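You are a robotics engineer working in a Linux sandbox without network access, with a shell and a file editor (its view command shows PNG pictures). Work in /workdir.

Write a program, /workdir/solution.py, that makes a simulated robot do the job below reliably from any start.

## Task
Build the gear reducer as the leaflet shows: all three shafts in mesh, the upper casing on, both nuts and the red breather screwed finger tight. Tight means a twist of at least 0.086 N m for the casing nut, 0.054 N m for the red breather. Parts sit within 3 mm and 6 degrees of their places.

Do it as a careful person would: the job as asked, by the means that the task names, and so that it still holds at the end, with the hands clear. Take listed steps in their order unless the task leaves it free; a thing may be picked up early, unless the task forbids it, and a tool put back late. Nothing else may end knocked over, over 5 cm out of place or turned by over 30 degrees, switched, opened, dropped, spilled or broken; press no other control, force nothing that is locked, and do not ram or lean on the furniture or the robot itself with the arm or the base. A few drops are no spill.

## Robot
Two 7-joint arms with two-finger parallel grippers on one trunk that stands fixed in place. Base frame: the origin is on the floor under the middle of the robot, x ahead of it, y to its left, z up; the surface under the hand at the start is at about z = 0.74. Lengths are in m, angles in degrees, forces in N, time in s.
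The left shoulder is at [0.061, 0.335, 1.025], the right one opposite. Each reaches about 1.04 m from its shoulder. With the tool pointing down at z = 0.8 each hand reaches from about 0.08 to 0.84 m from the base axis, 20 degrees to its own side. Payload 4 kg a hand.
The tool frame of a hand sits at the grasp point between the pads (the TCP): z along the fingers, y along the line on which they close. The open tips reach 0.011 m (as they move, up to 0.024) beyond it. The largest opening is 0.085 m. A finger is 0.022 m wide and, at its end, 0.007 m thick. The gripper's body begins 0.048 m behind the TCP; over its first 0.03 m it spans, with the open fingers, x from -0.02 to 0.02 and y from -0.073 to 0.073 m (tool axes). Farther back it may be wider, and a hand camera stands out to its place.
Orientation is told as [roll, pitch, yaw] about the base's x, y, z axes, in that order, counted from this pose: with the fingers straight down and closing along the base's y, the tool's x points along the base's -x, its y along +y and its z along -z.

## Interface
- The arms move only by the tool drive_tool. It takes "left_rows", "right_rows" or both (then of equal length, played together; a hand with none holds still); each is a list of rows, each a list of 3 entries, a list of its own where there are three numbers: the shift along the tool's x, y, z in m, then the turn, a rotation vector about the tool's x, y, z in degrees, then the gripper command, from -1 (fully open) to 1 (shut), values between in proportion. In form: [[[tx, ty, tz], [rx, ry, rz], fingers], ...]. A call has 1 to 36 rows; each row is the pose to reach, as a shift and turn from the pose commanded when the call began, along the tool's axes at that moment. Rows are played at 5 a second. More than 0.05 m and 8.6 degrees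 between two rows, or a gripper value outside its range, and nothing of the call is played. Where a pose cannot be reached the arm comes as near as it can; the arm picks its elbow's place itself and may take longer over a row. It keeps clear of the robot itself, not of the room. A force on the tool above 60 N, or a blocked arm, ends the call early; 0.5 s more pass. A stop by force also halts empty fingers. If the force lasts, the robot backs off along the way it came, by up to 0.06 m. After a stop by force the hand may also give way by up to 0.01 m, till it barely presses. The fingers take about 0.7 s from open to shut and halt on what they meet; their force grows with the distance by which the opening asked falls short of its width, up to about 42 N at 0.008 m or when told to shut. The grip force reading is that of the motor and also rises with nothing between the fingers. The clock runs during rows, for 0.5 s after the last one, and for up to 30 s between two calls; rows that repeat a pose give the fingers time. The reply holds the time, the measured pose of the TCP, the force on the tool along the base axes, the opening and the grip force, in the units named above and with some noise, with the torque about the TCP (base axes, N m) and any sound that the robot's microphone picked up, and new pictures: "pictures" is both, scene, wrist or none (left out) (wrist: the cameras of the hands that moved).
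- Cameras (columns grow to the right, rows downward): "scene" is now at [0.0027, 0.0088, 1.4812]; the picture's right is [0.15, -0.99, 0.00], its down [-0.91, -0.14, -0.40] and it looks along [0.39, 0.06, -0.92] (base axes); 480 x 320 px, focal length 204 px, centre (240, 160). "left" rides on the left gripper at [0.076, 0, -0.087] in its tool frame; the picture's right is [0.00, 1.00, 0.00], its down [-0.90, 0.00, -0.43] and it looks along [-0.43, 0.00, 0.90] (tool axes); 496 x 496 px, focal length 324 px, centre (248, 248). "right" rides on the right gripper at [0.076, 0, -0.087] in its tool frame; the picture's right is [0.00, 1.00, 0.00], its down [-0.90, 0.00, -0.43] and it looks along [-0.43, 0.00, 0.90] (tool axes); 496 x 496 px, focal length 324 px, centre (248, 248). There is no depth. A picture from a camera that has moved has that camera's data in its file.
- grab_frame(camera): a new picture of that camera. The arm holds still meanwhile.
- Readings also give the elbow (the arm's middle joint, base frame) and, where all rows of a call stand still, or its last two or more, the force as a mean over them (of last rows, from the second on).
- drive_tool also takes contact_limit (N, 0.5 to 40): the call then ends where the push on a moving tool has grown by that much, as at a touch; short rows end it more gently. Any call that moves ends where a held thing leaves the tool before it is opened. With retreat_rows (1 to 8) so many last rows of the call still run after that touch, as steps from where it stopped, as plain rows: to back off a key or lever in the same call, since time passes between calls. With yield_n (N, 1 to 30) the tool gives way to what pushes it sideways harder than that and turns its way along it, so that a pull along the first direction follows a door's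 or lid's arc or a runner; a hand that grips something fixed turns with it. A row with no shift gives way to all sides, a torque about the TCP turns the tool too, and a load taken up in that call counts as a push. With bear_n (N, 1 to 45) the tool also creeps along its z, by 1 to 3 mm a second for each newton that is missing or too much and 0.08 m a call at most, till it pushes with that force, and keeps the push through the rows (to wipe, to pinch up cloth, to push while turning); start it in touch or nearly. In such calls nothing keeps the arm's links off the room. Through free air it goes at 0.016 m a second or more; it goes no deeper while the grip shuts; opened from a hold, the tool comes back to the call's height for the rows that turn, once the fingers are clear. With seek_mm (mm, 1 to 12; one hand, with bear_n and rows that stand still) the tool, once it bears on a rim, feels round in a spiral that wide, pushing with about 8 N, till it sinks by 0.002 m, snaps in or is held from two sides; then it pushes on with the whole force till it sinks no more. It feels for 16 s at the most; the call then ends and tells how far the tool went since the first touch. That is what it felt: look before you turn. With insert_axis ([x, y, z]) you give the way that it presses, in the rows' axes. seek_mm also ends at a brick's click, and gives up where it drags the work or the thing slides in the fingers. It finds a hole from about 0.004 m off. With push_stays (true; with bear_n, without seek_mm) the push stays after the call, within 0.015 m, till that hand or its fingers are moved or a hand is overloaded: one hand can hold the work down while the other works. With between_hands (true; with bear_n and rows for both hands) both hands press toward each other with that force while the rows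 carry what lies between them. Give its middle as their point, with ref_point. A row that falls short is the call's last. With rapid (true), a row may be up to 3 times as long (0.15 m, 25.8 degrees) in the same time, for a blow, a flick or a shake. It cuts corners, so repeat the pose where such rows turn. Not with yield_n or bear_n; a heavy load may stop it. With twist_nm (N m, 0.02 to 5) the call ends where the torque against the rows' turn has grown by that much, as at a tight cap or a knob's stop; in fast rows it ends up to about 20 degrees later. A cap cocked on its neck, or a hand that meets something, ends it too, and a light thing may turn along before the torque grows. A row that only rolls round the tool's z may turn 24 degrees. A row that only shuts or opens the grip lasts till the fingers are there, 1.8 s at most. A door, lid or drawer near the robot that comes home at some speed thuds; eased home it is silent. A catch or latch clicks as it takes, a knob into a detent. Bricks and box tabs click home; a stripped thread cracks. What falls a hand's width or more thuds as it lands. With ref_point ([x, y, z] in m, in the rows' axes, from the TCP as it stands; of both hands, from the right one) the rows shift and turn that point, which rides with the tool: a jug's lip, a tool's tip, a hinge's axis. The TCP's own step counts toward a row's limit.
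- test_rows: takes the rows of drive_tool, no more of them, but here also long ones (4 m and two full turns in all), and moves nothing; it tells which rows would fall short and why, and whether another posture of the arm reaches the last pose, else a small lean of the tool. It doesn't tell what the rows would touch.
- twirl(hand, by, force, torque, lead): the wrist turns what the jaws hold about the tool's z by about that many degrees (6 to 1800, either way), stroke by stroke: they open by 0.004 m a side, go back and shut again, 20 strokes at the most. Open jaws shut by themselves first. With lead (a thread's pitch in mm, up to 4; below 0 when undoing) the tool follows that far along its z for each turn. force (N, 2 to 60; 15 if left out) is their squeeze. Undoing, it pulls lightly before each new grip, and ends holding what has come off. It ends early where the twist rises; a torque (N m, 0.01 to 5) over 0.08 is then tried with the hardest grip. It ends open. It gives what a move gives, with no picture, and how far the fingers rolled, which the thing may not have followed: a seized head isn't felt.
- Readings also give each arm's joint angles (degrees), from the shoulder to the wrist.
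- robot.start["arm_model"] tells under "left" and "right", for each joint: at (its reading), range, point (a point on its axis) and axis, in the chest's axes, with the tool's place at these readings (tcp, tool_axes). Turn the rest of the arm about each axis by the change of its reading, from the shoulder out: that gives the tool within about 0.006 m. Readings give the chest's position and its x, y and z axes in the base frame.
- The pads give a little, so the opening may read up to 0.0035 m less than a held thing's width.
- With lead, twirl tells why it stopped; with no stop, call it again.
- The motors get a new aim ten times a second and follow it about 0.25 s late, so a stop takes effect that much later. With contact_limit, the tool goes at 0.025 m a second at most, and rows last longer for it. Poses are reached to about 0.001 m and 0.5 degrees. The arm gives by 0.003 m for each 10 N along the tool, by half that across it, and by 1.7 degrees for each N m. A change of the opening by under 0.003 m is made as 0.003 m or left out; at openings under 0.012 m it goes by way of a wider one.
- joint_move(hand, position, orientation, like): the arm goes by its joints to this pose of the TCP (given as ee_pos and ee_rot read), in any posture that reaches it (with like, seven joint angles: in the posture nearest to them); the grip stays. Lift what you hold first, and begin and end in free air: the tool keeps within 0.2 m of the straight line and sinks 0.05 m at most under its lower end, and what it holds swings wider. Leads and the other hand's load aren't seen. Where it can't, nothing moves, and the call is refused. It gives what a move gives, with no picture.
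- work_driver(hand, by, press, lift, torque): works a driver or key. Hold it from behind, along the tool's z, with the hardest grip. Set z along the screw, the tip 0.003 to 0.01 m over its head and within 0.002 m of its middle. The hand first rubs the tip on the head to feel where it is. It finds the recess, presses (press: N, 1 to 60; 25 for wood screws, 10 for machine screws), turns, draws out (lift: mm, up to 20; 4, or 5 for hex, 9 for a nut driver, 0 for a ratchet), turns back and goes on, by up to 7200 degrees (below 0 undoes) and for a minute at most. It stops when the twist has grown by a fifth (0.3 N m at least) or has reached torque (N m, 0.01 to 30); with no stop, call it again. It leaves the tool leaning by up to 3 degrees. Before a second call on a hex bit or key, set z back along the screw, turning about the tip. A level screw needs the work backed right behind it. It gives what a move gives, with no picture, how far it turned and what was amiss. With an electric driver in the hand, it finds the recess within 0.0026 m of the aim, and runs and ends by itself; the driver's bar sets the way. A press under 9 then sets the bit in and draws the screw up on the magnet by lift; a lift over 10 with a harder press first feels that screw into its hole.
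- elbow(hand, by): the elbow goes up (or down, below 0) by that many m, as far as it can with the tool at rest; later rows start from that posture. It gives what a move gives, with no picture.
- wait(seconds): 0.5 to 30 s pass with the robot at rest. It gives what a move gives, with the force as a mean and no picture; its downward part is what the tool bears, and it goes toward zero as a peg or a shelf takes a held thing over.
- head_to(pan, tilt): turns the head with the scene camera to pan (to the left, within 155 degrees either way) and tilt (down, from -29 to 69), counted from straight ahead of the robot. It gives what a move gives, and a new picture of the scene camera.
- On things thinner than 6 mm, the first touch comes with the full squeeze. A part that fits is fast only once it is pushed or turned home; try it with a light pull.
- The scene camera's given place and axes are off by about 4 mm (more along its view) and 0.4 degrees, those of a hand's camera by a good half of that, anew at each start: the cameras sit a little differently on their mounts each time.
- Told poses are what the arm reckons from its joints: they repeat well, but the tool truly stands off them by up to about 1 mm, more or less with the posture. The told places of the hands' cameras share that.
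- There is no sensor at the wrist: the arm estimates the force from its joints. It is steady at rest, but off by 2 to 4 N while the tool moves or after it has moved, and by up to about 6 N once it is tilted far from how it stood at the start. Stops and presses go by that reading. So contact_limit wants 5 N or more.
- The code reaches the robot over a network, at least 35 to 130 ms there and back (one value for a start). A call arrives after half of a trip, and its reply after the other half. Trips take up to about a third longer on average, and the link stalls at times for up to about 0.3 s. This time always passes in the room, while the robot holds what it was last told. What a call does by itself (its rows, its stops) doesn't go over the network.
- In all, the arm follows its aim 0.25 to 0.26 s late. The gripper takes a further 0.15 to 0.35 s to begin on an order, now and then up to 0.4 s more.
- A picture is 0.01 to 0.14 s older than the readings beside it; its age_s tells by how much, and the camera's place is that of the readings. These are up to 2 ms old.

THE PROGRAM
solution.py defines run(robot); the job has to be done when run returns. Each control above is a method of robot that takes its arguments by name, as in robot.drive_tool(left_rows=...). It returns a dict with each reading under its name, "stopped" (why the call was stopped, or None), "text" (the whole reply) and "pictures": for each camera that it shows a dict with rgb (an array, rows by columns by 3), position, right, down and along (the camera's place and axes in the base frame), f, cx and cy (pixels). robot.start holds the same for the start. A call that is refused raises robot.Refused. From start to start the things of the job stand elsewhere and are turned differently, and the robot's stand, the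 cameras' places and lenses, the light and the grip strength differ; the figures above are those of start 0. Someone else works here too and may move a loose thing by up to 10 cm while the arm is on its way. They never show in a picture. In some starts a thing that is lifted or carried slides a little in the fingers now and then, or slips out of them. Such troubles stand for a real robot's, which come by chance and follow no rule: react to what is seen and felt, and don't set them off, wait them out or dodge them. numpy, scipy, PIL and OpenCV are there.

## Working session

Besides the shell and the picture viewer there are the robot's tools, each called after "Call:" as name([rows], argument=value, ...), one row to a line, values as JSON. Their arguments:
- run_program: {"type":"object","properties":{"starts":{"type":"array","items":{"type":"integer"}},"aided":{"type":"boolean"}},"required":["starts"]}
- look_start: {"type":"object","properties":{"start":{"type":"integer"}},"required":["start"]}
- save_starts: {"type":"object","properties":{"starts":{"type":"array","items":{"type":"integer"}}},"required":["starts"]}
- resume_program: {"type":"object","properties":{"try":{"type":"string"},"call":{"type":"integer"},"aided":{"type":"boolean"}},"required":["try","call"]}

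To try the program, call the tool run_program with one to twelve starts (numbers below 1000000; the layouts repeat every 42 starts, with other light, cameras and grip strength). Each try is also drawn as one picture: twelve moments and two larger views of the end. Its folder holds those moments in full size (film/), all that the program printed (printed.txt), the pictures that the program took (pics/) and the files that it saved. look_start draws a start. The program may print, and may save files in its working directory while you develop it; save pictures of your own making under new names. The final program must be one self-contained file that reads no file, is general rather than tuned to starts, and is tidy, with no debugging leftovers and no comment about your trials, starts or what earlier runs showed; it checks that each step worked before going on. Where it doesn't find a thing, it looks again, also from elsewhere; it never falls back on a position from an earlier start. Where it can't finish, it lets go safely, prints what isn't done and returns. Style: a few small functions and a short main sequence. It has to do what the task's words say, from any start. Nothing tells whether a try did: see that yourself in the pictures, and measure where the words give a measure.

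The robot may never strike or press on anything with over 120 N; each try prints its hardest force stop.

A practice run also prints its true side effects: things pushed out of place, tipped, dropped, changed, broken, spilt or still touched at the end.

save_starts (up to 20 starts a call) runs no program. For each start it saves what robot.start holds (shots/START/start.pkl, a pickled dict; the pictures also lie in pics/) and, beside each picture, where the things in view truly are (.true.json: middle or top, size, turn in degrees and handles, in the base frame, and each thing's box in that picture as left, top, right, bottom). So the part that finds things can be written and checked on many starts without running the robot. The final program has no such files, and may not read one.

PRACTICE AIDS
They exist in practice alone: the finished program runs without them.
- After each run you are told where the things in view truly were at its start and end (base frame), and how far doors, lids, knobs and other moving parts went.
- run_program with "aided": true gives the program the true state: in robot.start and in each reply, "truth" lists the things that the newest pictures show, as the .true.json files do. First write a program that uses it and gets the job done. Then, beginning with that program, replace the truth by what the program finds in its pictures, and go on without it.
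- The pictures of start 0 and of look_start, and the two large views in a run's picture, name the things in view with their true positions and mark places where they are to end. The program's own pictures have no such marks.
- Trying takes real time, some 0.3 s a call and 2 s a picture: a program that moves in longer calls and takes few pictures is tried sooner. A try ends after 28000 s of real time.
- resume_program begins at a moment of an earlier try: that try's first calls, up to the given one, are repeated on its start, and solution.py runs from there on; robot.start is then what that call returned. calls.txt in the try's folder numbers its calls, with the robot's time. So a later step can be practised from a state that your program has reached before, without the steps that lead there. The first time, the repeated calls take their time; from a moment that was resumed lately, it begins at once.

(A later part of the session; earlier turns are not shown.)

```bash
cd /workdir; cat src/a_geom.py src/b_shape.py src/c_parts.py; ls runs | tail -20; cat dev/hooks.py dev/build.py dev/ev.sh dev/l.sh
```

```text
"""Builds the gear reducer: three shafts, the upper casing, two nuts and the breather."""
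import functools
import itertools
from contextlib import suppress
from dataclasses import dataclass, field

import cv2
import numpy as np
from scipy.linalg import block_diag
from scipy.ndimage import binary_fill_holes, maximum_filter1d, uniform_filter1d
from scipy.sparse.csgraph import dijkstra
from scipy.spatial import ConvexHull, cKDTree
from scipy.spatial.transform import Rotation

MM = 0.001
DEG = np.pi / 180
BENCH = 0.74
X, Y, Z = np.eye(3)
DOWN = np.diag([-1.0, 1.0, -1.0])
norm = np.linalg.norm


# ---------------------------------------------------------------- poses

def unit(v):
    return np.asarray(v, float) / max(norm(v), 1e-12)


def rot(vector):
    return Rotation.from_rotvec(vector).as_matrix()


def rotvec(matrix):
    return Rotation.from_matrix(np.array(matrix)).as_rotvec()


def wrap(angle, period=2 * np.pi):
    return (angle + period / 2) % period - period / 2


def pose(p=(0, 0, 0), R=np.eye(3)):
    T = np.eye(4)
    T[:3, :3], T[:3, 3] = R, p
    return T


def inv(T):
    return pose(-T[:3, :3].T @ T[:3, 3], T[:3, :3].T)


def place(T, points):
    return np.asarray(points, float) @ T[:3, :3].T + T[:3, 3]


def shifted(T, by):
    return pose(T[:3, 3] + by, T[:3, :3])


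def turned(T, by, about=None):
    """T turned by a rotation vector in the outer axes, about a point (its own origin if none)."""
    about = T[:3, 3] if about is None else about
    return pose(about + rot(by) @ (T[:3, 3] - about), rot(by) @ T[:3, :3])


def swing(a, b):
    """The least rotation vector that takes direction a to direction b."""
    cross = np.cross(a, b)
    return unit(cross) * np.arctan2(norm(cross), np.dot(a, b))


def frame(y, z):
    """Axes with this y, and z as near to the given one as it can be."""
    x = unit(np.cross(y, z))
    return np.column_stack([x, unit(y), np.cross(x, unit(y))])


def nudged(T, step):
    return pose(T[:3, 3] + step[:3], rot(step[3:6]) @ T[:3, :3])


def difference(A, B):
    """The step, a shift and a rotation vector, that nudges B to A."""
    return np.r_[A[:3, 3] - B[:3, 3], rotvec(A[:3, :3] @ B[:3, :3].T)]


def levelled(T):
    """T with its z pointing straight up, or down if that is nearer."""
    return turned(T, swing(T[:3, 2], Z * np.sign(T[2, 2])))


def gap(A, B):
    """Distance and angle between two poses."""
    return norm(A[:3, 3] - B[:3, 3]), norm(rotvec(A[:3, :3].T @ B[:3, :3]))


# ---------------------------------------------------------------- shapes

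def box(xs, ys, zs):
    return np.array(list(itertools.product(xs, ys, zs)), float)


def ring(radius, z, x=0.0, y=0.0, sides=32, phase=0.0):
    a = np.arange(sides) * 2 * np.pi / sides + phase
    return np.column_stack([x + radius * np.cos(a), y + radius * np.sin(a), np.full(sides, z)])


def drum(radius, zs, x=0.0, y=0.0, sides=32):
    return np.vstack([ring(radius, z, x, y, sides) for z in zs])


def slab(outline, ys):
    """An outline in x and z, drawn out along y."""
    return np.array([(x, y, z) for x, z in outline for y in ys], float)


class Shape:
    """A thing made of convex solids, each a colour and its corners in mm, and of rims drawn on it.

    A rim is a ring of points on a face with the sign of that face's normal along z.
    """

    def __init__(self, solids, rims=(), step=1.5 * MM):
        self.colours = [colour for colour, _ in solids]
        self.corners = [np.asarray(points) * MM for _, points in solids]
        hulls = [ConvexHull(points) for points in self.corners]
        planes = [np.unique(hull.equations.round(7), axis=0) for hull in hulls]
        self.planes = np.vstack(planes)
        self.first = np.cumsum([0] + [len(p) for p in planes[:-1]])
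        self.middles = np.array([points.mean(0) for points in self.corners])
        lines = [(*line, k) for k, hull in enumerate(hulls) for line in self._creases(hull)]
        lines += [(a * MM, b * MM, side * Z, side * Z, -1)
                  for points, side in rims for a, b in zip(points, np.roll(points, 1, 0))]
        rows = []
        for a, b, n1, n2, k in lines:
            count = max(1, round(norm(b - a) / step))
            rows += [(*(a + (b - a) * (i + 0.5) / count), *unit(b - a), *n1, *n2, k) for i in range(count)]
        rows = np.array(rows)
        inside = self.depths(rows[:, :3]) < 0.05 * MM
        inside[np.arange(len(rows)), rows[:, 12].astype(int)] = False
        rows = rows[~inside.any(1) | (rows[:, 12] < 0)]
        self.points, self.tangents, self.n1, self.n2 = np.split(rows[:, :12], 4, axis=1)
        bend = np.sum(self.n1 * self.n2, 1)
        self.sharp = (bend < np.cos(25 * DEG)) | (rows[:, 12] < 0)
        self.radius, self.low, self.high = norm(self.points, axis=1).max(), self.points.min(0), self.points.max(0)

    @staticmethod
    def _creases(hull):
        for i, neighbours in enumerate(hull.neighbors):
            for k, j in enumerate(neighbours):
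                n1, n2 = hull.equations[i, :3], hull.equations[j, :3]
                if j > i and n1 @ n2 < 0.99999:
                    yield *hull.points[np.delete(hull.simplices[i], k)], n1, n2

    def depths(self, points):
        """How far each point is outside each solid (below 0: inside)."""
        return np.maximum.reduceat(points @ self.planes[:, :3].T + self.planes[:, 3], self.first, axis=1)

    def distances(self, points, reach):
        """How far each point is outside the shape (below 0: inside); points beyond this reach count as that far."""
        result = np.full(len(points), reach)
        near = np.all((points > self.low - reach) & (points < self.high + reach), axis=1)
        if near.any():
            result[near] = np.minimum(self.depths(points[near]).min(1), reach)
        return result

    def near_line(self, eye, points):
        """Whether a line from the eye to any of the points passes through the sphere round this shape."""
        rays = points - eye
        t = np.clip(-rays @ eye / np.sum(rays ** 2, 1), 0, 1)
        return norm(eye + rays * t[:, None], axis=1).min() < self.radius

    def hides(self, eye, points, grown):
        """Which points this shape, grown by that much, hides from the eye."""
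        a = (self.planes[:, :3] @ eye + self.planes[:, 3] - grown).astype(np.float32)
        b = (points @ self.planes[:, :3].T + self.planes[:, 3] - grown).astype(np.float32)
        t = a / np.where(a == b, 1e-12, a - b)
        enter = np.where(a > 0, np.where(b > 0, 2, t), 0)
        leave = np.where((a <= 0) & (b > 0), t, 1)
        return (np.maximum.reduceat(enter, self.first, 1) < np.minimum.reduceat(leave, self.first, 1)).any(1)

    def edges(self, eye):
        """Indices of the edge points that show from the eye."""
        front1 = np.sum((eye - self.points) * self.n1, 1) > 0
        front2 = np.sum((eye - self.points) * self.n2, 1) > 0
        index = np.flatnonzero((front1 != front2) | (self.sharp & front1))
        return index[~self.hides(eye, self.points[index], -0.15 * MM)]



# ---------------------------------------------------------------- the parts (mm)

STUDS = (100, -100)
SEATS = (37, -8, -53)
SPLIT, STUD_TOP, BOSS, VENT_X, VENT_Z = 54, 31, 22, 14, 47.8
BOTH = (-1, 1)


def lower_casing():
    """Origin in the split plane, midway between the studs; x towards the output end."""
    solids = [("steel", box((-134, 134), (-59.8, 59.8), (-53, -43.4))),
              ("green", box((-96, 91.3), (-44, 44), (-52.9, -38.4)))]
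    solids += [("green", box(xs, (-19.2, 19.2), (-38.4, 0))) for xs in ((-82, -76.4), (73, 79))]
    seats = sorted(SEATS)
    walls = [-82, *[x + s * 13.5 for x in seats for s in BOTH], 79]
    lips = [-72, *[x + s * 8 for x in seats for s in BOTH], 56]
    for s in BOTH:
        solids += [("green", box((s * 114.9, -82 if s < 0 else 79), (-14.8, 14.8), (-10.6, 0))),
                   ("steel", drum(4.6, (0, STUD_TOP), s * STUDS[0])),
                   ("green", box((-82, 79), (s * 19.2, s * 28.3), (-38.4, -12)))]
        solids += [("steel", drum(4.2, (-38.4, -35), x, s * 38, 12)) for x in (-85, 82.2)]
        solids += [("steel", drum(radius, zs, x, s * 48.1, sides)) for x in (-123.2, 123.2)
                   for radius, zs, sides in ((8.1, (-43.4, -42.5), 16), (7, (-42.5, -37), 6))]
        for i in range(0, 8, 2):
            a, b = walls[i:i + 2]
            outline = [(a, 0), (b, 0), (min(b + 9, 79), -12), (max(a - 9, -82), -12)]
            solids += [("green", slab(outline, (s * 19.2, s * 28.3))),
                       ("green", box(lips[i:i + 2], (s * 29.8, s * 32.3), (-7, 0.4)))]
    return Shape(solids, step=3 * MM)


def upper_casing():
    """Origin and axes as those of the lower casing, once it is on."""
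    hood = [(x + r * np.cos(a), r * np.sin(a) + 1.1 * (0 < a < 3))
            for x, r in ((-55, 24.5), (-8.9, 38.75), (37.7, 38.75)) for a in np.linspace(0, np.pi, 17)]
    sides = [(-71.4, 0), (-71.4, 13.4), (-66.4, 18.4), (50.2, 18.4), (55.2, 13.4), (55.2, 0)]
    solids = [slab(hood, (-23.75, 23.75)), slab(sides, (-33, 33)), drum(10.4, (30, VENT_Z), VENT_X),
              np.vstack([drum(13.9, (0, 7.5), x) for x in STUDS]), *[drum(11.8, (7.5, BOSS), x) for x in STUDS]]
    holes = [ring(5.7, BOSS, x) for x in STUDS] + [ring(5.7, VENT_Z, VENT_X)]
    return Shape([("green", s) for s in solids], [(hole, 1) for hole in holes], step=2 * MM)


def gear(colour, teeth, side, phase=0.0):
    zs, pitch = (2.1 * side, 15.9 * side), 1.25 * teeth
    flank = ((pitch - 3.6, 2.2 if teeth > 12 else 1.8), (pitch - 0.4, 1.9), (pitch + 2.25, 0.65))
    tooth = np.array([(x, s * y, z) for x, y in flank for s in BOTH for z in zs])
    turns = np.arange(teeth) * 2 * np.pi / teeth + phase
    return [(colour, drum(pitch - 3.15, zs, sides=24))] + [(colour, tooth @ rot(Z * a).T) for a in turns]


def shaft(gears, end=None):
    """Origin midway between the bearings, z along the axis, the long end towards -z."""
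    solids = [drum(12.85, (s * 20.4, s * 27.7)) for s in BOTH] + [drum(7, (-20.4, 20.4), sides=24)]
    solids += [drum(4.8, (-27.7, -end), sides=24)] if end else []
    seals = [(ring(r, s * 27.7), s) for s in BOTH for r in (7, 10.5)]
    return Shape([("steel", s) for s in solids] + gears, seals)


def breather():
    """Origin under the hexagon, z towards the cap, x towards a flat."""
    return Shape([("red", drum(4.45, (-7, 0))), ("red", drum(10.9, (0, 8.8), sides=6)[:, [1, 0, 2]]),
                  ("steel", drum(6, (8.8, 11.85))),
                  ("red", np.vstack([drum(9.85, (11.85, 16)), ring(6.65, 18.85)]))], step=MM)


def nut():
    """Origin in the middle, x towards a flat; made of wedges round the bore."""
    def wedge(middle):
        return [(r * np.cos(a), r * np.sin(a), z) for a in (middle + np.array([-7.5, 0, 7.5])) * DEG
                for r in (5.6, 8.1 / np.cos(wrap(a, 60 * DEG))) for z in (-4.8, 4.8)]

    return Shape([("steel", wedge(middle)) for middle in range(0, 360, 15)], step=MM)


def tip_reach(width):
    """How far the finger tips reach beyond the TCP at an opening, both in m."""
    return np.sqrt(0.0575 ** 2 - (width / 2 - 0.0055) ** 2) - 0.033


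@functools.cache
def hand_shape(width, wrist=False):
    """The gripper at an opening in whole mm, with or without the wrist and its camera, in the tool's axes."""
    y, t = width / 2, tip_reach(width * MM) / MM
    solids = [box((-20, 20), (-38, 38), (-78, -48)), drum(44, (-150, -78), sides=12)]
    if wrist:
        solids += [drum(48, (-350, -150), sides=12), box((40, 80), (-45, 45), (-160, -120)),
                   slab(((40, -120), (40, -100), (88, -80), (95, -120)), (-22, 22))]
    for s in BOTH:
        pad = [(k * x, z) for k in BOTH for x, z in ((11, t - 37.5), (11, t - 3), (8, t))]
        solids += [slab(pad, (s * y, s * (y + 7.5))),
                   box((-7.5, 7.5), (s * (y + 7.5), s * (y + 14)), (t - 40, t - 5))]
        for half, ends in ((19.5, ((y + 7.5, t - 44), (12.7, -77))), (13.5, ((y + 25, t - 51), (y + 7.5, t - 44))),
                           (13.5, ((y + 25, t - 51), (62, -85), (31, -85)))):
            solids += [np.vstack([drum(7, (-half, half), s * a, b, sides=8)[:, [2, 0, 1]] for a, b in ends])]
    return Shape([("black", s) for s in solids], step=4 * MM)


LOWER, UPPER, BREATHER, NUT = lower_casing(), upper_casing(), breather(), nut()
OUTPUT, PINION = shaft(gear("gold", 24, 1), 58), shaft(gear("steel", 12, 1), 55.8)
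COUNTER = shaft(gear("steel", 24, 1) + gear("steel", 12, -1, -7.5 * DEG))
BLOCK = Shape([("white", box((-25, 25), (-22, 22), (-11.5, 0)))], [(ring(5.6, 0), 1)])
REST = Shape([("wood", box((-105, 105), (-34, 34), (0, 4)))]
             + [("wood", box((-105, 105), (s * 19.5, s * 28.5), (4, 36))) for s in BOTH], step=3 * MM)
LEAFLET = Shape([("white", np.vstack([box((-210, 210), (-96.5, 96.5), (0,)), box((-210, 210), (53,), (265,))]))],
                step=6 * MM)
026_start55
026_start56
027_start57
027_start58
027_start59
027_start60
027_start61
027_start62
028_start48
028_start57
028_start63
028_start64
028_start65
028_start66
029_start65
029_start67
029_start68
029_start69
029_start70
029_start71

import pickle, time, os
LOG = {'n': 0, 'calls': 0, 'step': 0, 'skip': 0}
def _f(v, k=1e3, d=1): return np.round(np.asarray(v) * k, d).tolist()
def note(*a):
    with open('log.txt', 'a') as f: print('#', *a, file=f)
def _p(T): return 'None' if T is None else f"{_f(T[:3,3])} z{_f(T[:3,2],1,3)} x{_f(T[:3,0],1,3)}"
class _Proxy:
    def __init__(s, r): s.r = r; s.start = r.start; s.Refused = r.Refused
    def __getattr__(s, name):
        fn = getattr(s.r, name)
        def w(**k):
            LOG['calls'] += 1; LOG['last'] = name + ' ' + ' '.join(f'{a}={len(b) if a.endswith("rows") else b}' for a, b in k.items() if a not in ('like', 'position', 'orientation')).replace('left_rows=', '').replace('right_rows=', '')
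            r = fn(**k)
            if name == 'test_rows' and 'every' not in r['text']: note('test', r['text'][:130])
            if name == 'head_to':
                pickle.dump(dict(pic=r['pictures']['scene'], truth=r.get('truth')), open(f"s{LOG['calls']:03d}.pkl", 'wb'))
            return r
        return w
_pic = Arm.picture
def _picture(self):
    v = _pic(self); LOG['n'] += 1; v.n = LOG['n']
    pickle.dump(dict(pic={k: x for k, x in self.reply['pictures'][self.side].items()}, tool=self.T, lens=self.lens, mount=self.mount, w=self.width, side=self.side, truth=self.reply.get('truth'),
                     parts=[p.T for p in _parts(LOG['job'])], load=self.load and (self.load.part.name, self.load.held)), open(f"v{v.n:03d}.pkl", 'wb'))
    note('view', v.n)
    return v
Arm.picture = _picture
_read = Arm.read
def _rd(self, reply):
    _read(self, reply)
    with open('log.txt', 'a') as f:
        print(f"{LOG['calls']} {reply['clock']:.1f} {self.side[0]} {LOG.get('last','').replace('drive_tool','D')} p{_f(self.T[:3,3])} r{reply[self.side+'_ee_rot']} F{self.force.tolist()} M{reply[self.side+'_wrist_torque']} w{self.width*1e3:.1f} g{reply[self.side+'_grip_force']} q{_f(self.joints,1/DEG,0)} {('STOP ' + reply['stopped'][:200]) if reply.get('stopped') else ''} {reply.get('fingers rolled', '')} {' '.join(l for l in reply['text'].split(chr(10)) if 'sound' in l or 'heard' in l or 'short' in l)}".replace(', ', ' '), file=f)
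Arm.read = _rd
def _trace(name, show):
    fn = globals()[name]
    def w(*a, **k):
        t = time.process_time()
        try: r = fn(*a, **k)
        except Failed as e:
            note(name, 'FAILED', e); raise
        note(name, show(r, *a, **k), f'[{time.process_time()-t:.1f}s]'); return r
    globals()[name] = w
def _parts(job): return [job.leaflet, job.lower, *job.loose]
def _name(shape): return next((k for k, v in globals().items() if v is shape and k.isupper()), '?')
_refine = refine
def refine(shape, T, views, *a, **k):
    r = _refine(shape, T, views, *a, **k)
    import sys
    by = sys._getframe(1).f_code.co_name
    if by not in ('find', 'lock_on', 'best_of', '<listcomp>'):
        note('check_load' if by == 'fit' else by, _name(shape), f"v{[getattr(v,'n',0) for v in views][:6]} {_p(r[0])} moved {_f(r[0][:3,3]-T[:3,3])} {_f(rotvec(r[0][:3,:3]@T[:3,:3].T),1/DEG)} s{_f(r[1][:6],1,2)}")
    return r
_lock = lock_on
def lock_on(part, T, views, *a, **k):
    r = _lock(part, T, views, *a, **k)
    import sys
    by = sys._getframe(1).f_code.co_name
    if by not in ('find', 'best_of', '<listcomp>'):
        note('settle' if by == 'fit' else by, part.name, f"v{[getattr(v,'n',0) for v in views]} {_p(r[0])} moved {_f(r[0][:3,3]-T[:3,3])} s{_f(r[1],1,2)}")
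    return r
_trace('find', lambda r, part, *a: f"{part.name} {_p(r)}")
_trace('find_leaflet', lambda r, *a: _p(r))
_trace('relay', lambda r, job, part, *a: part.name)
_trace('fit_mounts', lambda r, *a: f"{[_f(m[:3,3],d=2)+_f(rotvec(m[:3,:3]),1/DEG,2) for m in r[2]]} {_p(r[1])} s{r[0]:.2f}")
_trace('carry', lambda r, *a: '')
_best = best_plan
def best_plan(job, part, *a, **k):
    r = _best(job, part, *a, **k)
    import sys
    if sys._getframe(1).f_code.co_name in ('fetch', 'screw_on') or r:
        note('plan', f"{part.name} " + (f"{r[0].side} grip {_p(r[1].T)} to {_p(r[2])}" if r else 'none'))
    return r
_Job = Job
def Job(robot):
    if not globals().get('RESUME'):
        job = LOG['job'] = _Job(robot); LOG['start'] = robot.start
        return job
    st = pickle.load(open(RESUME, 'rb'))
    robot.start = LOG['start'] = st['start']
    job = LOG['job'] = _Job(robot); LOG['step'] = st['step']; LOG['again'] = st['again']; LOG['calls'] = st['calls']; LOG['n'] = st['n']
    for p, (T, f) in zip(_parts(job), st['parts']): p.T, p.fitted = T, f
    for p, h in zip(_parts(job), st.get('handled', [])): p.handled = h
    job.tried = st.get('tried', [])
    job.spots, job.surveys = st['spots'], st['surveys']
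    now = robot.wait(seconds=0.5)
    for a, (m, o, l) in zip(job.arms, st['arms']):
        a.mount, a.opening = m, o; a.read(now)
        if l: a.load = Load(_parts(job)[l[0]], l[1], Grip(l[2], l[3]))
    return job
_attempt = attempt
def attempt(job, step, part, again):
    LOG['step'] += 1
    if globals().get('STOP') and STOP(job): raise SystemExit
    note('STEP', LOG['step'], part.name)
    t = time.process_time(); r = _attempt(job, step, part, again or LOG.pop('again', False))
    note('DONE' if r else 'ENDED', LOG['step'], 'call', LOG['calls'], f'cpu {time.process_time()-t:.0f}')
    pickle.dump(dict(start=LOG['start'], step=LOG['step'], calls=LOG['calls'], n=LOG['n'], parts=[(p.T, p.fitted) for p in _parts(job)], spots=job.spots, handled=[p.handled for p in _parts(job)], tried=job.tried, surveys=job.surveys, again=not r,
                     arms=[(a.mount, a.opening, a.load and (_parts(job).index(a.load.part), a.load.held, a.load.grip.T, a.load.grip.width)) for a in job.arms]), open(f"state{LOG['step']}.pkl", 'wb'))
    return r
_run = run
def run(robot):
    try: _run(_Proxy(robot))
    except SystemExit: pass
    import resource; note('RSS', resource.getrusage(resource.RUSAGE_SELF).ru_maxrss // 1000)
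import sys,glob
parts=sorted(glob.glob('/workdir/src/*.py'))+sys.argv[1:]
open('/workdir/solution.py','w').write('\n'.join(open(f).read().rstrip('\n')+'\n' for f in parts))
#!/bin/bash
# dev/ev.sh RUN : events
awk '!/^#/{c=$1} /^# view/{if(!a)a=$3;b=$3;next} /^# (STEP|DROP|MISHAP|GIVEN|likeness|RSS|relay|seated|plan .* none|find )/{if(a)printf "   [v%s-%s]\n",a,b;a="";print c,$0}' runs/$1/log.txt | sed -E 's/ x\[[^]]*\]//; s/# //' | cut -c1-${2:-150} | awk '/STEP 2 /{p=1} p'
#!/bin/bash
# dev/l.sh RUN from to : log lines of calls
awk -v a=$2 -v b=$3 '!/^#/{c=$1} c>=a && c<=b' runs/$1/log.txt | grep -v '^# view' | sed -E 's/ M\[[^]]*\]//; s/pictures=wrist/pic/; s/contact_limit/cl/' | cut -c1-${4:-200}
```

```bash
cd /workdir; cat src/d_sight.py src/e_find.py
```

```text
# ---------------------------------------------------------------- fitting shapes to pictures

FREE, LEVEL = (20, 20, 20, 30, 30, 30), (20, 20, 20, 0.05, 0.05, 30)


def ramp(x, nought, one):
    return np.clip((x - nought) / (one - nought), 0, 1)


def camera_pose(picture):
    u, _, vt = np.linalg.svd(np.column_stack([picture["right"], picture["down"], picture["along"]]))
    return pose(picture["position"], u @ vt)


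class View:
    """A picture with the pose of its camera, and the things (shape, pose) known to be in the way."""

    def __init__(self, picture, told, mount=np.eye(4), blockers=()):
        self.told, self.mount, self.blockers = told, mount, list(blockers)
        self.rgb, self.f = picture["rgb"], picture["f"]
        self.centre = np.array([picture["cx"], picture["cy"]]) - 0.5
        self.size = np.array(self.rgb.shape[1::-1])

    @property
    def T(self):
        return self.told @ self.mount

    @property
    def eye(self):
        return self.T[:3, 3]

    def pixels(self, points):
        q = place(inv(self.T), points)
        return q[..., :2] / np.maximum(q[..., 2:], MM) * self.f + self.centre

    def on_plane(self, pixels, z):
        rays = np.insert((np.asarray(pixels) - self.centre) / self.f, 2, 1, axis=-1) @ self.T[:3, :3].T
        return self.eye + rays * (z - self.eye[2]) / np.minimum(rays[..., 2:], -0.01)

    def shows(self, points, others=()):
        """Which points lie in the picture with nothing in front of them."""
        uv = self.pixels(points)
        free = np.all((uv > 3) & (uv < self.size - 4), axis=1)
        for shape, T in [*self.blockers, *others]:
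            if free.any() and shape.near_line(place(inv(T), self.eye), place(inv(T), points[free])):
                free[free] = ~shape.hides(place(inv(T), self.eye), place(inv(T), points[free]), 0.2 * MM)
        return free

    def covered(self, bodies, colours=None, grown=3):
        """The mask of the pixels that these (shape, pose) cover, or their solids of some colours."""
        mask = np.zeros(self.rgb.shape[:2], np.uint8)
        for shape, T in bodies:
            for colour, corners in zip(shape.colours, shape.corners):
                points = place(T, corners)
                points = points[(points - self.eye) @ self.T[:3, 2] > 0.01]
                if len(points) > 2 and (colours is None or colour in colours):
                    cv2.fillConvexPoly(mask, cv2.convexHull(self.pixels(points).round().astype(np.int32)), 1)
        return cv2.dilate(mask, np.ones((2 * grown + 1,) * 2, np.uint8)) > 0

    def within(self, zone):
        """The mask of the pixels that look at a zone of the bench, given by two corners."""
        spots = self.on_plane(np.dstack(np.meshgrid(*map(np.arange, self.size))), BENCH)[..., :2]
        return np.all((spots > zone[0]) & (spots < zone[1]), axis=2)

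    def colours(self):
        """For each colour, how much each pixel has it (0 to 1), judged against the bench."""
        logs = np.log(cv2.GaussianBlur(self.rgb.astype(np.float32), (0, 0), 1.0) + 8)
        bench = self.within([(0.25, -0.58), (0.69, 0.58)]) & ~self.covered(self.blockers)
        r, g, b = cv2.split(logs - np.median(logs[bench] if bench.any() else logs.reshape(-1, 3), axis=0))
        green, warm, light = g - (r + b) / 2, ramp(r - b, 0.3, 0.5), (r + g + b) / 3
        grey = ramp(green, -0.02, -0.055) * (1 - warm)
        glint = ramp(abs(light - cv2.medianBlur(light, 5)) + abs(light - cv2.blur(light, (9, 9))), 0.1, 0.25)
        bright = np.maximum(ramp(light, -0.4, -0.1) * ramp(r - b, -0.02, 0.05), ramp(light, 0.15, 0.3))
        shares = {"green": ramp(green, 0.05, 0.12) * ramp(r - b, 0.3, 0.1), "gold": warm * ramp(green, 0.06, 0.13),
                  "wood": warm * ramp(abs(green), 0.16, 0.08), "red": warm * ramp(green, -0.15, -0.3),
                  "white": grey * bright, "steel": np.maximum(grey, glint * (1 - warm) * ramp(green, 0.08, 0.03))}
        return {colour: share.astype(np.float16) for colour, share in shares.items()}

    def slopes(self):
        """How brightness and hue change along the columns and the rows, in 32nds; raised where it is dark."""
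        r, g, b = cv2.split(cv2.GaussianBlur(self.rgb.astype(np.float32), (0, 0), 0.7))
        channels = np.dstack([(r + g + b) / 3, 2 * g - r - b, r - b])
        gain = np.clip(200 / (cv2.GaussianBlur(channels[..., 0], (0, 0), 6) + 30), 1, 3)
        return [(cv2.Scharr(channels, -1, i, 1 - i) * gain[..., None]).astype(np.int16) for i in (1, 0)]

    def edges_of(self, shape, T, others=()):
        index = shape.edges(place(inv(T), self.eye))
        return index[self.shows(place(T, shape.points[index]), others)]

    def match(self, points, tangents, sigma):
        """For each edge point: the nearest edge's offset, its weight, and how the point's shift changes it."""
        uv = self.pixels(points)
        along = self.pixels(points + tangents * 0.1 * MM) - uv
        n = along[:, ::-1] * (1, -1) / np.maximum(norm(along, axis=1, keepdims=True), 1e-9)
        steps = np.arange(-np.ceil(2.5 * sigma) - 1, np.ceil(2.5 * sigma) + 2)
        grid = (uv[:, None] + steps[:, None] * n[:, None]).astype(np.float32)
        gx, gy = [cv2.remap(g, grid, None, cv2.INTER_LINEAR) / 32 for g in self.slopes]
        across = norm(gx * n[:, 0, None, None] + gy * n[:, 1, None, None], axis=2)
        parallel = (across ** 2 / (np.sum(gx ** 2 + gy ** 2, 2) + 1e-6))[:, 1:-1]
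        low, mid, high = across[:, :-2], across[:, 1:-1], across[:, 2:]
        offset = steps[1:-1] + np.clip(0.5 * (low - high) / np.minimum(low - 2 * mid + high, -1e-6), -0.5, 0.5)
        weight = (mid >= low) * (mid > high) * mid ** 2 / (mid ** 2 + 36) * parallel ** 3
        weight = weight * np.exp(-0.5 * (offset / sigma) ** 2)
        best = np.arange(len(uv)), weight.argmax(1)
        q = place(inv(self.T), points)
        rate = np.column_stack([n, -np.sum(n * q[:, :2], 1) / q[:, 2]]) * self.f / q[:, 2:] @ self.T[:3, :3].T
        return offset[best], weight[best], rate

    def edge_support(self, shape, T, others):
        """How well the picture has the shape's edges, in the direction in which it has them least (0 to 1)."""
        index = self.edges_of(shape, T, others)
        if len(index) <= 10:
            return 0
        _, weight, rate = self.match(place(T, shape.points[index]), shape.tangents[index] @ T[:3, :3].T, 1.2)
        shares = (rate @ self.T[:3, :3] @ ring(1, 0, sides=8).T) ** 4
        return np.min(weight @ shares / shares.sum(0))

    def colour_support(self, shape, T):
        """How well the picture has each of the shape's colours where only that one would show (0 to 1)."""
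        masks = {colour: self.covered([(shape, T)], {colour}, 0) for colour in set(shape.colours)}
        masks = {colour: mask & (sum(masks.values()) == 1) for colour, mask in masks.items()}
        return np.mean([self.colours[colour][mask].mean() for colour, mask in masks.items() if mask.sum() > 30] or 0)


def stiffness(slack, axes=np.eye(3)):
    """The pull that keeps a pose within this slack (three mm, three degrees) along these axes."""
    both = np.kron(np.eye(2), axes)
    return both @ np.diag((np.array(slack) * np.repeat((MM, DEG), 3)) ** -2.0) @ both.T


def refine(shape, T, views, slack=FREE, sigmas=(4, 3, 2, 1.5, 1, 1), others=(), axes=np.eye(3)):
    """The pose near T at which the shape's edges lie on those of the pictures, and how well in each (0 to 1)."""
    start, seen_at, pull = T, None, stiffness(slack, axes)
    for sigma in sigmas:
        if seen_at is None or np.any(np.array(gap(T, seen_at)) > (1.5 * MM, 2 * DEG)):
            seen_at, indices = T, [view.edges_of(shape, T, others) for view in views]
        H, b = pull.copy(), -pull @ difference(T, start)
        scores = np.zeros(len(views))
        for k, (view, index) in enumerate(zip(views, indices)):
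            if len(index) > 10:
                points = place(T, shape.points[index])
                offset, weight, rate = view.match(points, shape.tangents[index] @ T[:3, :3].T, sigma)
                J = np.hstack([rate, np.cross(points - T[:3, 3], rate)])
                H += (J.T * weight) @ J / sigma ** 2
                b += (J.T * weight) @ offset / sigma ** 2
                scores[k] = weight.mean()
        T = nudged(T, np.linalg.solve(H, b))
    return T, scores


def fit_mounts(groups, T):
    """From each camera's views of the lower casing: the score, the casing's pose, and each camera's true seat."""
    seats, T = np.zeros((len(groups), 6)), levelled(pose((*T[:2, 3], BENCH + SPLIT * MM), T[:3, :3]))
    for sigma in (6, 6, 5, 4, 4, 3, 3, 2, 2, 1.5, 1, 1, 1):
        H = block_diag(stiffness((100, 100, 0.001, 0.001, 0.001, 30)), *[stiffness((5, 5, 5, 1, 1, 1))] * len(seats))
        b, weights = np.zeros(len(H)), []
        for k, view in [(k, view) for k, views in enumerate(groups) for view in views]:
            view.mount = nudged(np.eye(4), seats[k])
            index = view.edges_of(LOWER, T)
            if len(index) < 30:
                continue
            points, R = place(T, LOWER.points[index]), view.T[:3, :3]
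            offset, weight, rate = view.match(points, LOWER.tangents[index] @ T[:3, :3].T, sigma)
            J = np.zeros((len(index), len(H)))
            J[:, :6] = np.hstack([rate, np.cross(points - T[:3, 3], rate)])
            J[:, 6 * k + 6:6 * k + 12] = -np.hstack([rate @ R, np.cross(points - view.eye, rate) @ R])
            H += (J.T * weight) @ J / sigma ** 2
            b += (J.T * weight) @ offset / sigma ** 2
            weights.extend(weight)
        step = np.linalg.solve(H, b).reshape(-1, 6)
        T, seats = nudged(T, step[0]), seats + step[1:]
    return np.mean(weights or 0), T, [nudged(np.eye(4), seat) for seat in seats]

# ---------------------------------------------------------------- finding things

SEEN, LIKE = 0.3, 0.2
REACH = np.array([(0.12, -0.7), (0.87, 0.7)])


@dataclass(eq=False)
class Part:
    """A thing on the bench. period: the turn after which it looks the same. rests: the ways in which it may lie."""
    name: str
    shape: Shape
    period: float = 0.0
    rests: tuple = ((0, 0),)
    T: np.ndarray = None
    handled: bool = False
    fitted: bool = False
    misses: list = field(default_factory=list)

    def trust(self, T):
        """Falls each time that a close look near this pose has not shown the part."""
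        return 0.6 ** sum(gap(T, U)[0] < 0.03 for U in self.misses)


def ranked(results):
    return sorted(results, key=lambda result: -result[0])


def over_bench(shape, T):
    return place(T, shape.points)[:, 2].min() - BENCH


def clearance(body, obstacles, floor=BENCH):
    """How far a (shape, pose) keeps from the obstacles and from the floor, up to 25 mm."""
    shape, T = body
    points = place(T, shape.points)
    least = points[:, 2].min() - floor
    for other, U in obstacles:
        least = min(least, other.distances(place(inv(U), points), 0.025).min(),
                    shape.distances(place(inv(T) @ U, other.points), 0.025).min())
    return least


def lying(shape, tilt, lift=0, roll=0):
    """The pose of a shape that lies so many mm over the bench, turned about its y and x by so many degrees."""
    R = rot(Y * tilt * DEG) @ rot(X * roll * DEG)
    return pose(Z * (BENCH + lift * MM - (shape.points @ R[2]).min()), R)


def two_planes(shown, could):
    return (np.dstack([shown * could, could]) * 255).astype(np.uint8)


def evidence(view, colour, known, zone):
    """A picture of two planes: where the colour shows, and where it could."""
    shown = view.colours[colour]
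    alike = view.covered(known, {colour, "white", "steel"})
    could = ~view.covered(view.blockers, grown=6) & (~view.covered(known) | ((shown > 0.5) & ~alike))
    return two_planes(shown, could & view.within(zone))


def level_grid(zone, cell):
    return np.dstack(np.meshgrid(*[np.arange(low, high, cell) for low, high in zone.T]))


def from_above(views, pictures, grid, z, doubt=0.05):
    """For each point of a level grid, the mean of the pictures that could show it."""
    corners = np.array([(0, 0), (100, 0), (0, 100), (100, 100)], np.float32)
    total = 0
    for view, picture in zip(views, pictures):
        pixels = view.centre + corners - 50
        cells = (view.on_plane(pixels, z)[:, :2] - grid[0, 0]) / (grid[1, 1] - grid[0, 0])
        warp = cv2.getPerspectiveTransform(pixels.astype(np.float32), cells.astype(np.float32))
        total += cv2.warpPerspective(picture, warp, grid.shape[1::-1]) / np.float32(255)
    return total[..., 0] / (total[..., 1] + doubt)


def bare_bench(views):
    """A level grid, and the mask of its points that are bare bench."""
    grid = level_grid(REACH, 0.01)
    pictures = [two_planes(1 - np.max(list(view.colours.values()), axis=0), ~view.covered(view.blockers, grown=6))
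                for view in views]
    labels = cv2.connectedComponents((from_above(views, pictures, grid, BENCH) > 0.74).astype(np.uint8), connectivity=4)[1]
    return grid, labels == np.bincount(labels[labels > 0], minlength=1).argmax()


def stencils(shape, T, heights, cell):
    """For each colour and height a filter: plus within the shape, minus in a band round its outline."""
    steps = np.arange(-int(shape.radius / cell) - 4, int(shape.radius / cell) + 5) * cell
    points = np.stack(np.meshgrid(heights, steps, steps, indexing="ij")[::-1], axis=-1)
    depths = np.array([shape.depths(place(inv(T), row)) for row in points.reshape(-1, len(steps), 3)])
    inside = depths.min(2).reshape(points.shape[:3]) < cell / 4
    colours = np.array(shape.colours)[depths.argmin(2)].reshape(inside.shape)
    away = cv2.distanceTransform((~binary_fill_holes(inside.any(0))).astype(np.uint8), cv2.DIST_L2, 3)
    band = (away > 1) & (away < 4)
    shares = {colour: (inside & (colours == colour)) / inside.sum() for colour in set(shape.colours)}
    return {(colour, z): (plus - band / band.sum() * plus.sum()).astype(np.float32)
            for colour, layers in shares.items() for z, plus in zip(heights, layers) if plus.any()}


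def guesses(part, views, known):
    """(promise, pose) for the ways of resting on the bench in which the part's shape best fills its colours."""
    shape, found = part.shape, []
    cell = np.clip(shape.radius / 16, 1.5 * MM, 8 * MM)
    grid, bare = bare_bench(views)
    zone = np.percentile(grid[bare], (1, 99), axis=0)
    grid = level_grid(zone, cell)
    pictures = {colour: [evidence(view, colour, known, zone) for view in views] for colour in set(shape.colours)}
    for rest in [lying(shape, *rest) for rest in part.rests]:
        zs = place(rest, shape.points)[:, 2]
        heights = zs.min() + min(np.ptp(zs), 0.08) * np.array([0.1, 0.3, 0.5, 0.7, 0.9])
        layers = {(colour, z): from_above(views, pictures[colour], grid, z) ** 3
                  for colour in pictures for z in heights}
        turns = np.arange(0, 360, 10 if shape.radius > 0.1 else 15) if abs(rest[2, 2]) < 0.99 or not part.period else [0]
        for T in [turned(rest, Z * turn * DEG) for turn in turns]:
            fill = sum(cv2.filter2D(layers[key], -1, stencil, borderType=cv2.BORDER_CONSTANT)
                       for key, stencil in stencils(shape, T, heights, cell).items())
            peaks = (fill > 0.12) & (fill == cv2.dilate(fill, np.ones((9, 9))))
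            found += [(value, shifted(T, (*spot, 0))) for value, spot in zip(fill[peaks], grid[peaks])]
    places = []
    for fill, T in ranked(found)[:1000]:
        here = next((here for here in places if gap(T, here[0][1])[0] < shape.radius), None)
        if here is None:
            places.append([(fill, T)])
        elif all(gap(T, U)[1] > 25 * DEG if len(here) < 6 else abs(T - U)[2, 2] > 0.1 for _, U in here):
            here.append((fill, T))
    return [(fill ** 1.5, T) for here in places[:5] for fill, T in here if fill > 0.5 * places[0][0][0]]


def strange_edges(view, known):
    """For eight level directions, a picture of two planes: edges that run that way, and where none is expected."""
    expected = np.zeros(view.rgb.shape[:2], np.uint8)
    for shape, T in known:
        others = [thing for thing in known if thing[1] is not T]
        columns, rows = view.pixels(place(T, shape.points[view.edges_of(shape, T, others)])).round().astype(int).T
        expected[rows, columns] = 1
    could = ~view.covered(view.blockers, grown=6)
    strange = cv2.dilate(expected, np.ones((5, 5))) == 0
    gx, gy = [g / np.float32(32) for g in view.slopes]
    for turn in np.arange(8) * np.pi / 8:
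        along = unit((rot(Z * turn) @ X @ view.T[:3, :2]).astype(np.float32))
        across = np.sum((gx * along[1] - gy * along[0]) ** 2, 2)
        clear = across / (across + 36) * (across / (np.sum(gx ** 2 + gy ** 2, 2) + 1e-6)) ** 3
        yield two_planes(cv2.dilate(clear * (0.3 + 0.7 * strange), np.ones((5, 5))), could)


def tumbled_guesses(part, views, known, middle):
    """The poses, any way up, at which the part's edges best meet strange edges in the space round the casing."""
    shape = part.shape
    cell, reach = np.clip(shape.radius / 22, 2 * MM, 5 * MM), np.array([0.06, 0.134]) + 1.6 * shape.radius
    grid, heights = level_grid(middle[:2] + np.outer(BOTH, reach), cell), np.arange(BENCH, BENCH + 0.14, cell)
    views = sorted(views, key=lambda view: norm(view.eye - middle))[:8]
    pictures = zip(*[strange_edges(view, known) for view in views])
    space = np.array([[from_above(views, planes, grid, z, 1) for z in heights] for planes in pictures])
    for k, z in enumerate(heights):
        points = np.insert(grid, 2, z, axis=2).reshape(-1, 3)
        for other, T in known:
            space[:, k, other.distances(place(inv(T), points), cell).reshape(grid.shape[:2]) < -cell / 2] = -0.5
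    corner, found = np.r_[grid[0, 0], BENCH], []
    rolls = [0] if part.period else (0, 20, -20, 45, -45, 90, -90, 180)
    for tilt, roll in itertools.product(range(0, 181, 12) if part.period else (0, 12, -12, 24, -24), rolls):
        R = rot(Y * tilt * DEG) @ rot(X * roll * DEG)
        index = shape.edges(R.T @ Z)
        index = index[abs(shape.tangents[index] @ R[2]) < 0.7]
        index = index[::len(index) // 60 + 1]
        for R in [rot(Z * turn * DEG) @ R for turn in range(0, 360, 10 if shape.radius > 0.02 else 20)]:
            points, tangents = shape.points[index] @ R.T, shape.tangents[index] @ R.T
            low = np.r_[points.min(0)[:2], (shape.points @ R[2]).min()]
            cells = ((points - low) / cell).round().astype(int)
            ways = (np.arctan2(tangents[:, 1], tangents[:, 0]) / (np.pi / 8)).round().astype(int) % 8
            nx, ny, nz = space.shape[:0:-1] - cells.max(0)
            if nz > 0:
                total = np.zeros((nz, ny, nx), np.float32)
                for way, (i, j, k) in zip(ways, cells):
                    total += space[way, k:k + nz, j:j + ny, i:i + nx]
                best = np.unravel_index(total.argmax(), total.shape)
                found.append((total[best] / len(index), pose(corner + np.multiply(best[::-1], cell) - low, R)))
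    chosen = []
    for _, T in ranked(found):
        if len(chosen) < 20 and not any(gap(T, U)[0] < 3 * cell and gap(T, U)[1] < 25 * DEG for U in chosen):
            chosen.append(T)
    return [(1, T) for T in chosen]


def lock_on(part, T, views, slack=FREE, **options):
    """refine, tried from several turns of the part about its axis."""
    spins = np.arange(0, part.period, 5 * DEG if part.period < 1 else 20 * DEG) if part.period else [0]
    tries = [refine(part.shape, T @ pose(R=rot(Z * spin)), views, slack, **options) for spin in spins]
    return max(tries, key=lambda result: result[1].mean())


def clearest(views, shape, T, known):
    """The three views, at most, that show the shape best."""
    points = place(T, shape.points[::max(1, len(shape.points) // 60)])
    shares = np.array([view.shows(points, known).mean() for view in views])
    order = np.argsort([norm(view.eye - T[:3, 3]) for view in views] / np.maximum(shares, 0.01) ** 2)
    return [views[k] for k in order[:3] if shares[k] > max(0.6 * shares.max(), 0.25)]


def likeness(shape, T, views, known):
    """How well the shape at this pose accounts for the edges and the colours that the views show (0 to 1)."""
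    near = clearest(views, shape, T, known)
    solid = [(other, U) for other, U in known if not {shape, other} & {UPPER, REST, BLOCK}]
    if not near or clearance((shape, T), solid) < -3 * MM - 0.05 * shape.radius:
        return 0
    total = sum(view.edge_support(shape, T, known) * view.colour_support(shape, T) ** 0.5 for view in near)
    return total / max(len(near), 1.6)


def best_of(part, guessed, views, known, slack=FREE):
    """Of these (promise, pose), fitted to the views, the pose that is the most like the part, after its score."""
    tries, results = [], [(0, 0, None)]
    for promise, T in guessed:
        near = clearest(views, part.shape, T, known)
        if near:
            T = refine(part.shape, T, near, slack, (8, 6, 4, 3, 2), known)[0]
            tries.append((promise * part.trust(T) * likeness(part.shape, T, views, known), promise, T, near))
    for _, promise, T, near in ranked(tries)[:4]:
        T = lock_on(part, T, near, slack, others=known)[0]
        score = likeness(part.shape, T, views, known)
        score *= (score > LIKE) * part.trust(T)
        results.append((promise * score, score, T))
    return ranked(results)[0][1:]


def find(part, views, known, casing=None):
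    """The pose of a part that lies somewhere on the bench, or anyhow round the casing if that is given; or None."""
    slack = LEVEL if len(part.rests) == 1 else (20, 20, 6, 30, 30, 30)
    results = [best_of(part, guesses(part, views, known), views, known, slack)]
    if casing is not None:
        results.append(best_of(part, tumbled_guesses(part, views, known, casing[:3, 3]), views, known))
    note('likeness', part.name, [round(float(r[0]), 2) for r in results])
    return ranked(results)[0][1]


def bare_spots(views):
    """Points of the bench with nothing near them."""
    grid, bare = bare_bench(views)
    roomy = cv2.blur(bare.astype(np.float32), (11, 11), borderType=cv2.BORDER_CONSTANT) > 0.9
    return np.insert(grid[::3, ::3][roomy[::3, ::3]], 2, BENCH, axis=1)


def find_leaflet(view):
    """The pose of the leaflet's stand whose outline holds the most white, or None."""
    worth = binary_fill_holes(view.colours["white"] > 0.4) - 0.4

    def value(x, y, yaw):
        T = pose((x, y, BENCH), rot(Z * yaw * DEG))
        return worth[view.covered([(LEAFLET, T)], grown=0)].sum(), T

    best, steps = (0.85, 0, -90), np.array([0.04, 0.08, 8])
    for reach in (6, 2, 2, 2):
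        best = max((best + steps * k for k in itertools.product(range(-reach, reach + 1), repeat=3)),
                   key=lambda spot: value(*spot)[0])
        steps /= 2.5
    total, T = value(*best)
    return T if total > 300 else None
```

```bash
cd /workdir; dev/ev.sh 029_start68; grep -n twirl runs/029_start68/log.txt | sed -E 's/ q\[[^]]*\]//' | cut -c1-330
```

```text
96 STEP 2 output shaft
   [v31-34]
113 MISHAP the left arm: stopped in row 5 (left hand): the held thing left the tool
113 STEP 3 output shaft
   [v35-52]
174 likeness output shaft [0.39, 0.0]
174 find output shaft [654.8, 148.6, 768.8] z[0.634, 0.653, 0.415] [17.3s]
   [v53-56]
191 MISHAP the output shaft has shifted in the fingers
191 STEP 4 output shaft
   [v57-74]
255 likeness output shaft [0.4, 0.0]
255 find output shaft [633.4, 162.5, 769.6] z[0.633, 0.648, 0.424] [17.9s]
   [v75-78]
273 MISHAP the left arm: stopped in row 12 (left hand): the held thing left the tool
273 STEP 5 output shaft
   [v79-96]
334 likeness output shaft [0.36, 0.0]
334 find output shaft [688.1, 122.1, 769.0] z[-0.206, 0.886, 0.416] [16.7s]
   [v97-103]
365 seated [0.0, -0.2, -0.3] z[0.005, 0.009, 1.0]
365 STEP 6 countershaft
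   [v104-110]
396 seated [0.1, 0.2, -0.4] z[0.004, 0.008, 1.0]
396 seated [-0.9, 0.3, 0.1] z[-0.004, -0.001, 1.0]
396 STEP 7 pinion shaft
   [v111-117]
427 seated [0.4, 0.2, -0.3] z[0.001, 0.016, 1.0]
427 seated [-0.6, -0.8, -0.0] z[-0.001, -0.0, 1.0]
427 seated [-0.2, 0.3, 0.5] z[-0.007, -0.01, 1.0]
427 STEP 8 upper casing
   [v118-124]
460 seated [0.2, 0.4, -0.0] z[-0.003, -0.002, 1.0]
460 STEP 9 casing nut
   [v125-129]
513 MISHAP the casing nut does not get tight
513 STEP 10 casing nut
   [v130-150]
588 MISHAP the right arm: stopped in row 4 (right hand): the held thing left the tool
588 STEP 11 casing nut
   [v151-173]
684 seated [0.5, 0.4, 0.8] z[-0.0, 0.0, 1.0]
684 STEP 12 casing nut
   [v174-180]
743 seated [-0.5, -1.3, -0.7] z[0.0, 0.0, 1.0]
743 STEP 13 red breather
   [v181-194]
820 seated [-0.0, 0.1, 1.4] z[0.0, 0.0, 1.0]
823 RSS 412
659:489 909.9 l twirl hand=left by=540 lead=1.5 torque=0.22 force=20 p[529.6 -158.1 849.7] r[-0.6 -0.2 56.7] F[1.0 -2.1 0.6] M[0.13 0.14 -0.02] w26.4 g0.0  540.0 
662:492 957.1 l twirl hand=left by=540 lead=1.5 torque=0.22 force=20 p[529.9 -158.4 846.0] r[0.3 -0.5 56.5] F[0.7 -2.0 1.9] M[0.16 0.16 -0.03] w26.4 g0.0  540.0 
665:495 1004.7 l twirl hand=left by=540 lead=1.5 torque=0.22 force=20 p[529.6 -158.1 843.8] r[-0.3 -0.1 56.7] F[1.5 -0.5 0.3] M[0.01 0.28 -0.13] w26.4 g0.0  540.0 
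668:498 1034.4 l twirl hand=left by=540 lead=1.5 torque=0.22 force=20 p[529.8 -158.2 844.9] r[0.7 0.0 94.9] F[0.8 -1.3 1.1] M[0.26 0.32 -0.06] w26.7 g0.1 STOP the twist at the wrist rose to the torque asked for 180.0 
671:501 1056.0 l twirl hand=left by=180 lead=1.5 torque=0.22 force=20 p[529.4 -156.8 842.9] r[-0.3 -0.3 94.7] F[0.2 -2.2 2.8] M[0.19 0.15 -0.09] w28.8 g0.0  180.0 
674:504 1078.2 l twirl hand=left by=180 lead=1.5 torque=0.22 force=20 p[529.0 -158.2 843.0] r[0.1 0.0 95.3] F[0.2 -2.7 0.4] M[0.11 0.11 0.04] w28.8 g0.1  180.0 
677:507 1099.7 l twirl hand=left by=180 lead=1.5 torque=0.22 force=20 p[529.6 -158.0 842.7] r[-0.2 -0.1 95.6] F[1.2 -2.5 -0.6] M[0.31 0.28 -0.02] w28.8 g0.0  180.0 
680:510 1121.4 l twirl hand=left by=180 lead=1.5 torque=0.22 force=20 p[529.9 -158.7 842.2] r[-0.1 -0.3 95.9] F[1.0 -2.2 1.6] M[0.37 0.21 -0.07] w28.5 g0.0  180.0 
683:513 1143.4 l twirl hand=left by=180 lead=1.5 torque=0.22 force=20 p[529.5 -158.9 842.9] r[-0.4 0.0 95.9] F[-1.1 -3.3 0.6] M[0.51 -0.01 -0.16] w28.5 g0.1  180.0 
855:663 1401.2 r twirl hand=right by=540 lead=1.5 torque=0.22 force=20 p[529.6 -157.5 842.0] r[-0.4 0.2 91.3] F[2.0 1.3 -0.4] M[-0.21 0.27 -0.09] w26.7 g0.0  540.0 
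858:666 1448.5 r twirl hand=right by=540 lead=1.5 torque=0.22 force=20 p[530.3 -157.7 844.2] r[-0.2 0.0 36.6] F[0.2 1.7 -0.8] M[-0.18 0.07 0.05] w28.8 g0.1 STOP the twist at the wrist rose to the torque asked for 220.0 
861:669 1488.0 r twirl hand=right by=180 lead=1.5 torque=0.22 force=20 p[529.7 -158.5 843.5] r[-0.2 -0.4 80.0] F[0.5 1.1 -1.4] M[-0.01 -0.01 0.06] w27.6 g0.2  180.0 
864:672 1527.2 r twirl hand=right by=180 lead=1.5 torque=0.22 force=20 p[530.2 -158.5 843.7] r[0.1 -0.3 123.6] F[-0.1 1.4 -2.1] M[-0.05 0.19 0.01] w29.7 g0.0  180.0 
867:675 1541.3 r twirl hand=right by=180 lead=1.5 torque=0.22 force=20 p[530.0 -158.2 842.6] r[0.1 -0.3 95.7] F[0.9 3.4 -0.1] M[-0.44 0.18 0.02] w30.0 g0.1 STOP the twist at the wrist rose to the torque asked for 22.0 
922:714 1662.5 l twirl hand=left by=540 lead=1.5 torque=0.22 force=20 p[529.5 41.7 848.3] r[-1.0 0.3 66.4] F[0.4 -1.6 1.4] M[0.06 0.08 -0.04] w26.4 g0.1  540.0 
925:717 1709.4 l twirl hand=left by=540 lead=1.5 torque=0.22 force=20 p[530.3 42.1 847.2] r[0.1 0.0 66.0] F[1.3 -2.1 1.2] M[0.22 0.23 0.03] w26.4 g0.1  540.0 
928:720 1756.4 l twirl hand=left by=540 lead=1.5 torque=0.22 force=20 p[530.0 41.7 844.1] r[0.6 -0.2 65.9] F[1.2 -0.6 0.5] M[0.09 0.22 0.13] w26.4 g0.0  540.0 
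931:723 1785.6 l twirl hand=left by=540 lead=1.5 torque=0.22 force=20 p[530.0 41.5 843.5] r[0.3 -0.2 116.9] F[-1.6 -1.6 0.7] M[0.27 -0.2 0.02] w26.7 g0.0 STOP the twist at the wrist rose to the torque asked for 175.0 
934:726 1807.9 l twirl hand=left by=180 lead=1.5 torque=0.22 force=20 p[530.1 41.2 843.2] r[-0.2 -0.2 116.9] F[-0.3 -2.2 3.1] M[0.46 0.07 -0.01] w26.4 g0.0  180.0 
937:729 1845.9 l twirl hand=left by=180 lead=1.5 torque=0.22 force=20 p[529.6 41.8 842.8] r[-0.4 -0.2 -14.3] F[1.1 -1.9 1.2] M[0.38 0.25 0.01] w26.7 g0.0  180.0 
940:732 1884.5 l twirl hand=left by=180 lead=1.5 torque=0.22 force=20 p[529.4 42.1 842.3] r[-0.2 -0.1 -29.2] F[-1.8 -1.9 0.7] M[0.3 -0.1 0.02] w28.8 g0.1  180.0 
943:735 1917.8 l twirl hand=left by=180 lead=1.5 torque=0.22 force=20 p[530.1 41.8 841.4] r[-0.1 0.3 53.6] F[-0.4 -0.7 -0.2] M[0.12 -0.09 -0.02] w30.3 g0.1 STOP the twist at the wrist rose to the torque asked for 88.0 
1038:803 2085.5 r twirl hand=right by=540 lead=1.5 torque=0.18 force=20 p[530.7 -72.1 871.9] r[0.6 0.0 142.0] F[0.2 2.1 -2.9] M[-0.24 -0.13 0.27] w29.7 g0.1  540.0 
1041:806 2132.7 r twirl hand=right by=540 lead=1.5 torque=0.18 force=20 p[529.8 -71.9 870.0] r[0.2 0.3 142.3] F[1.4 1.1 0.1] M[-0.09 0.0 0.21] w29.7 g0.0  540.0 
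1044:809 2162.0 r twirl hand=right by=540 lead=1.5 torque=0.18 force=20 p[529.8 -71.8 869.0] r[0.1 0.3 169.4] F[1.3 1.6 -1.2] M[-0.23 0.15 -0.07] w30.0 g0.1 STOP the twist at the wrist rose to the torque asked for 195.0 
1047:812 2175.2 r twirl hand=right by=180 lead=1.5 torque=0.18 force=20 p[529.2 -71.7 868.1] r[0.1 0.2 168.8] F[0.9 0.1 -0.8] M[-0.08 0.15 0.05] w30.0 g0.0 STOP the twist at the wrist rose to the torque asked for 1.0 
```

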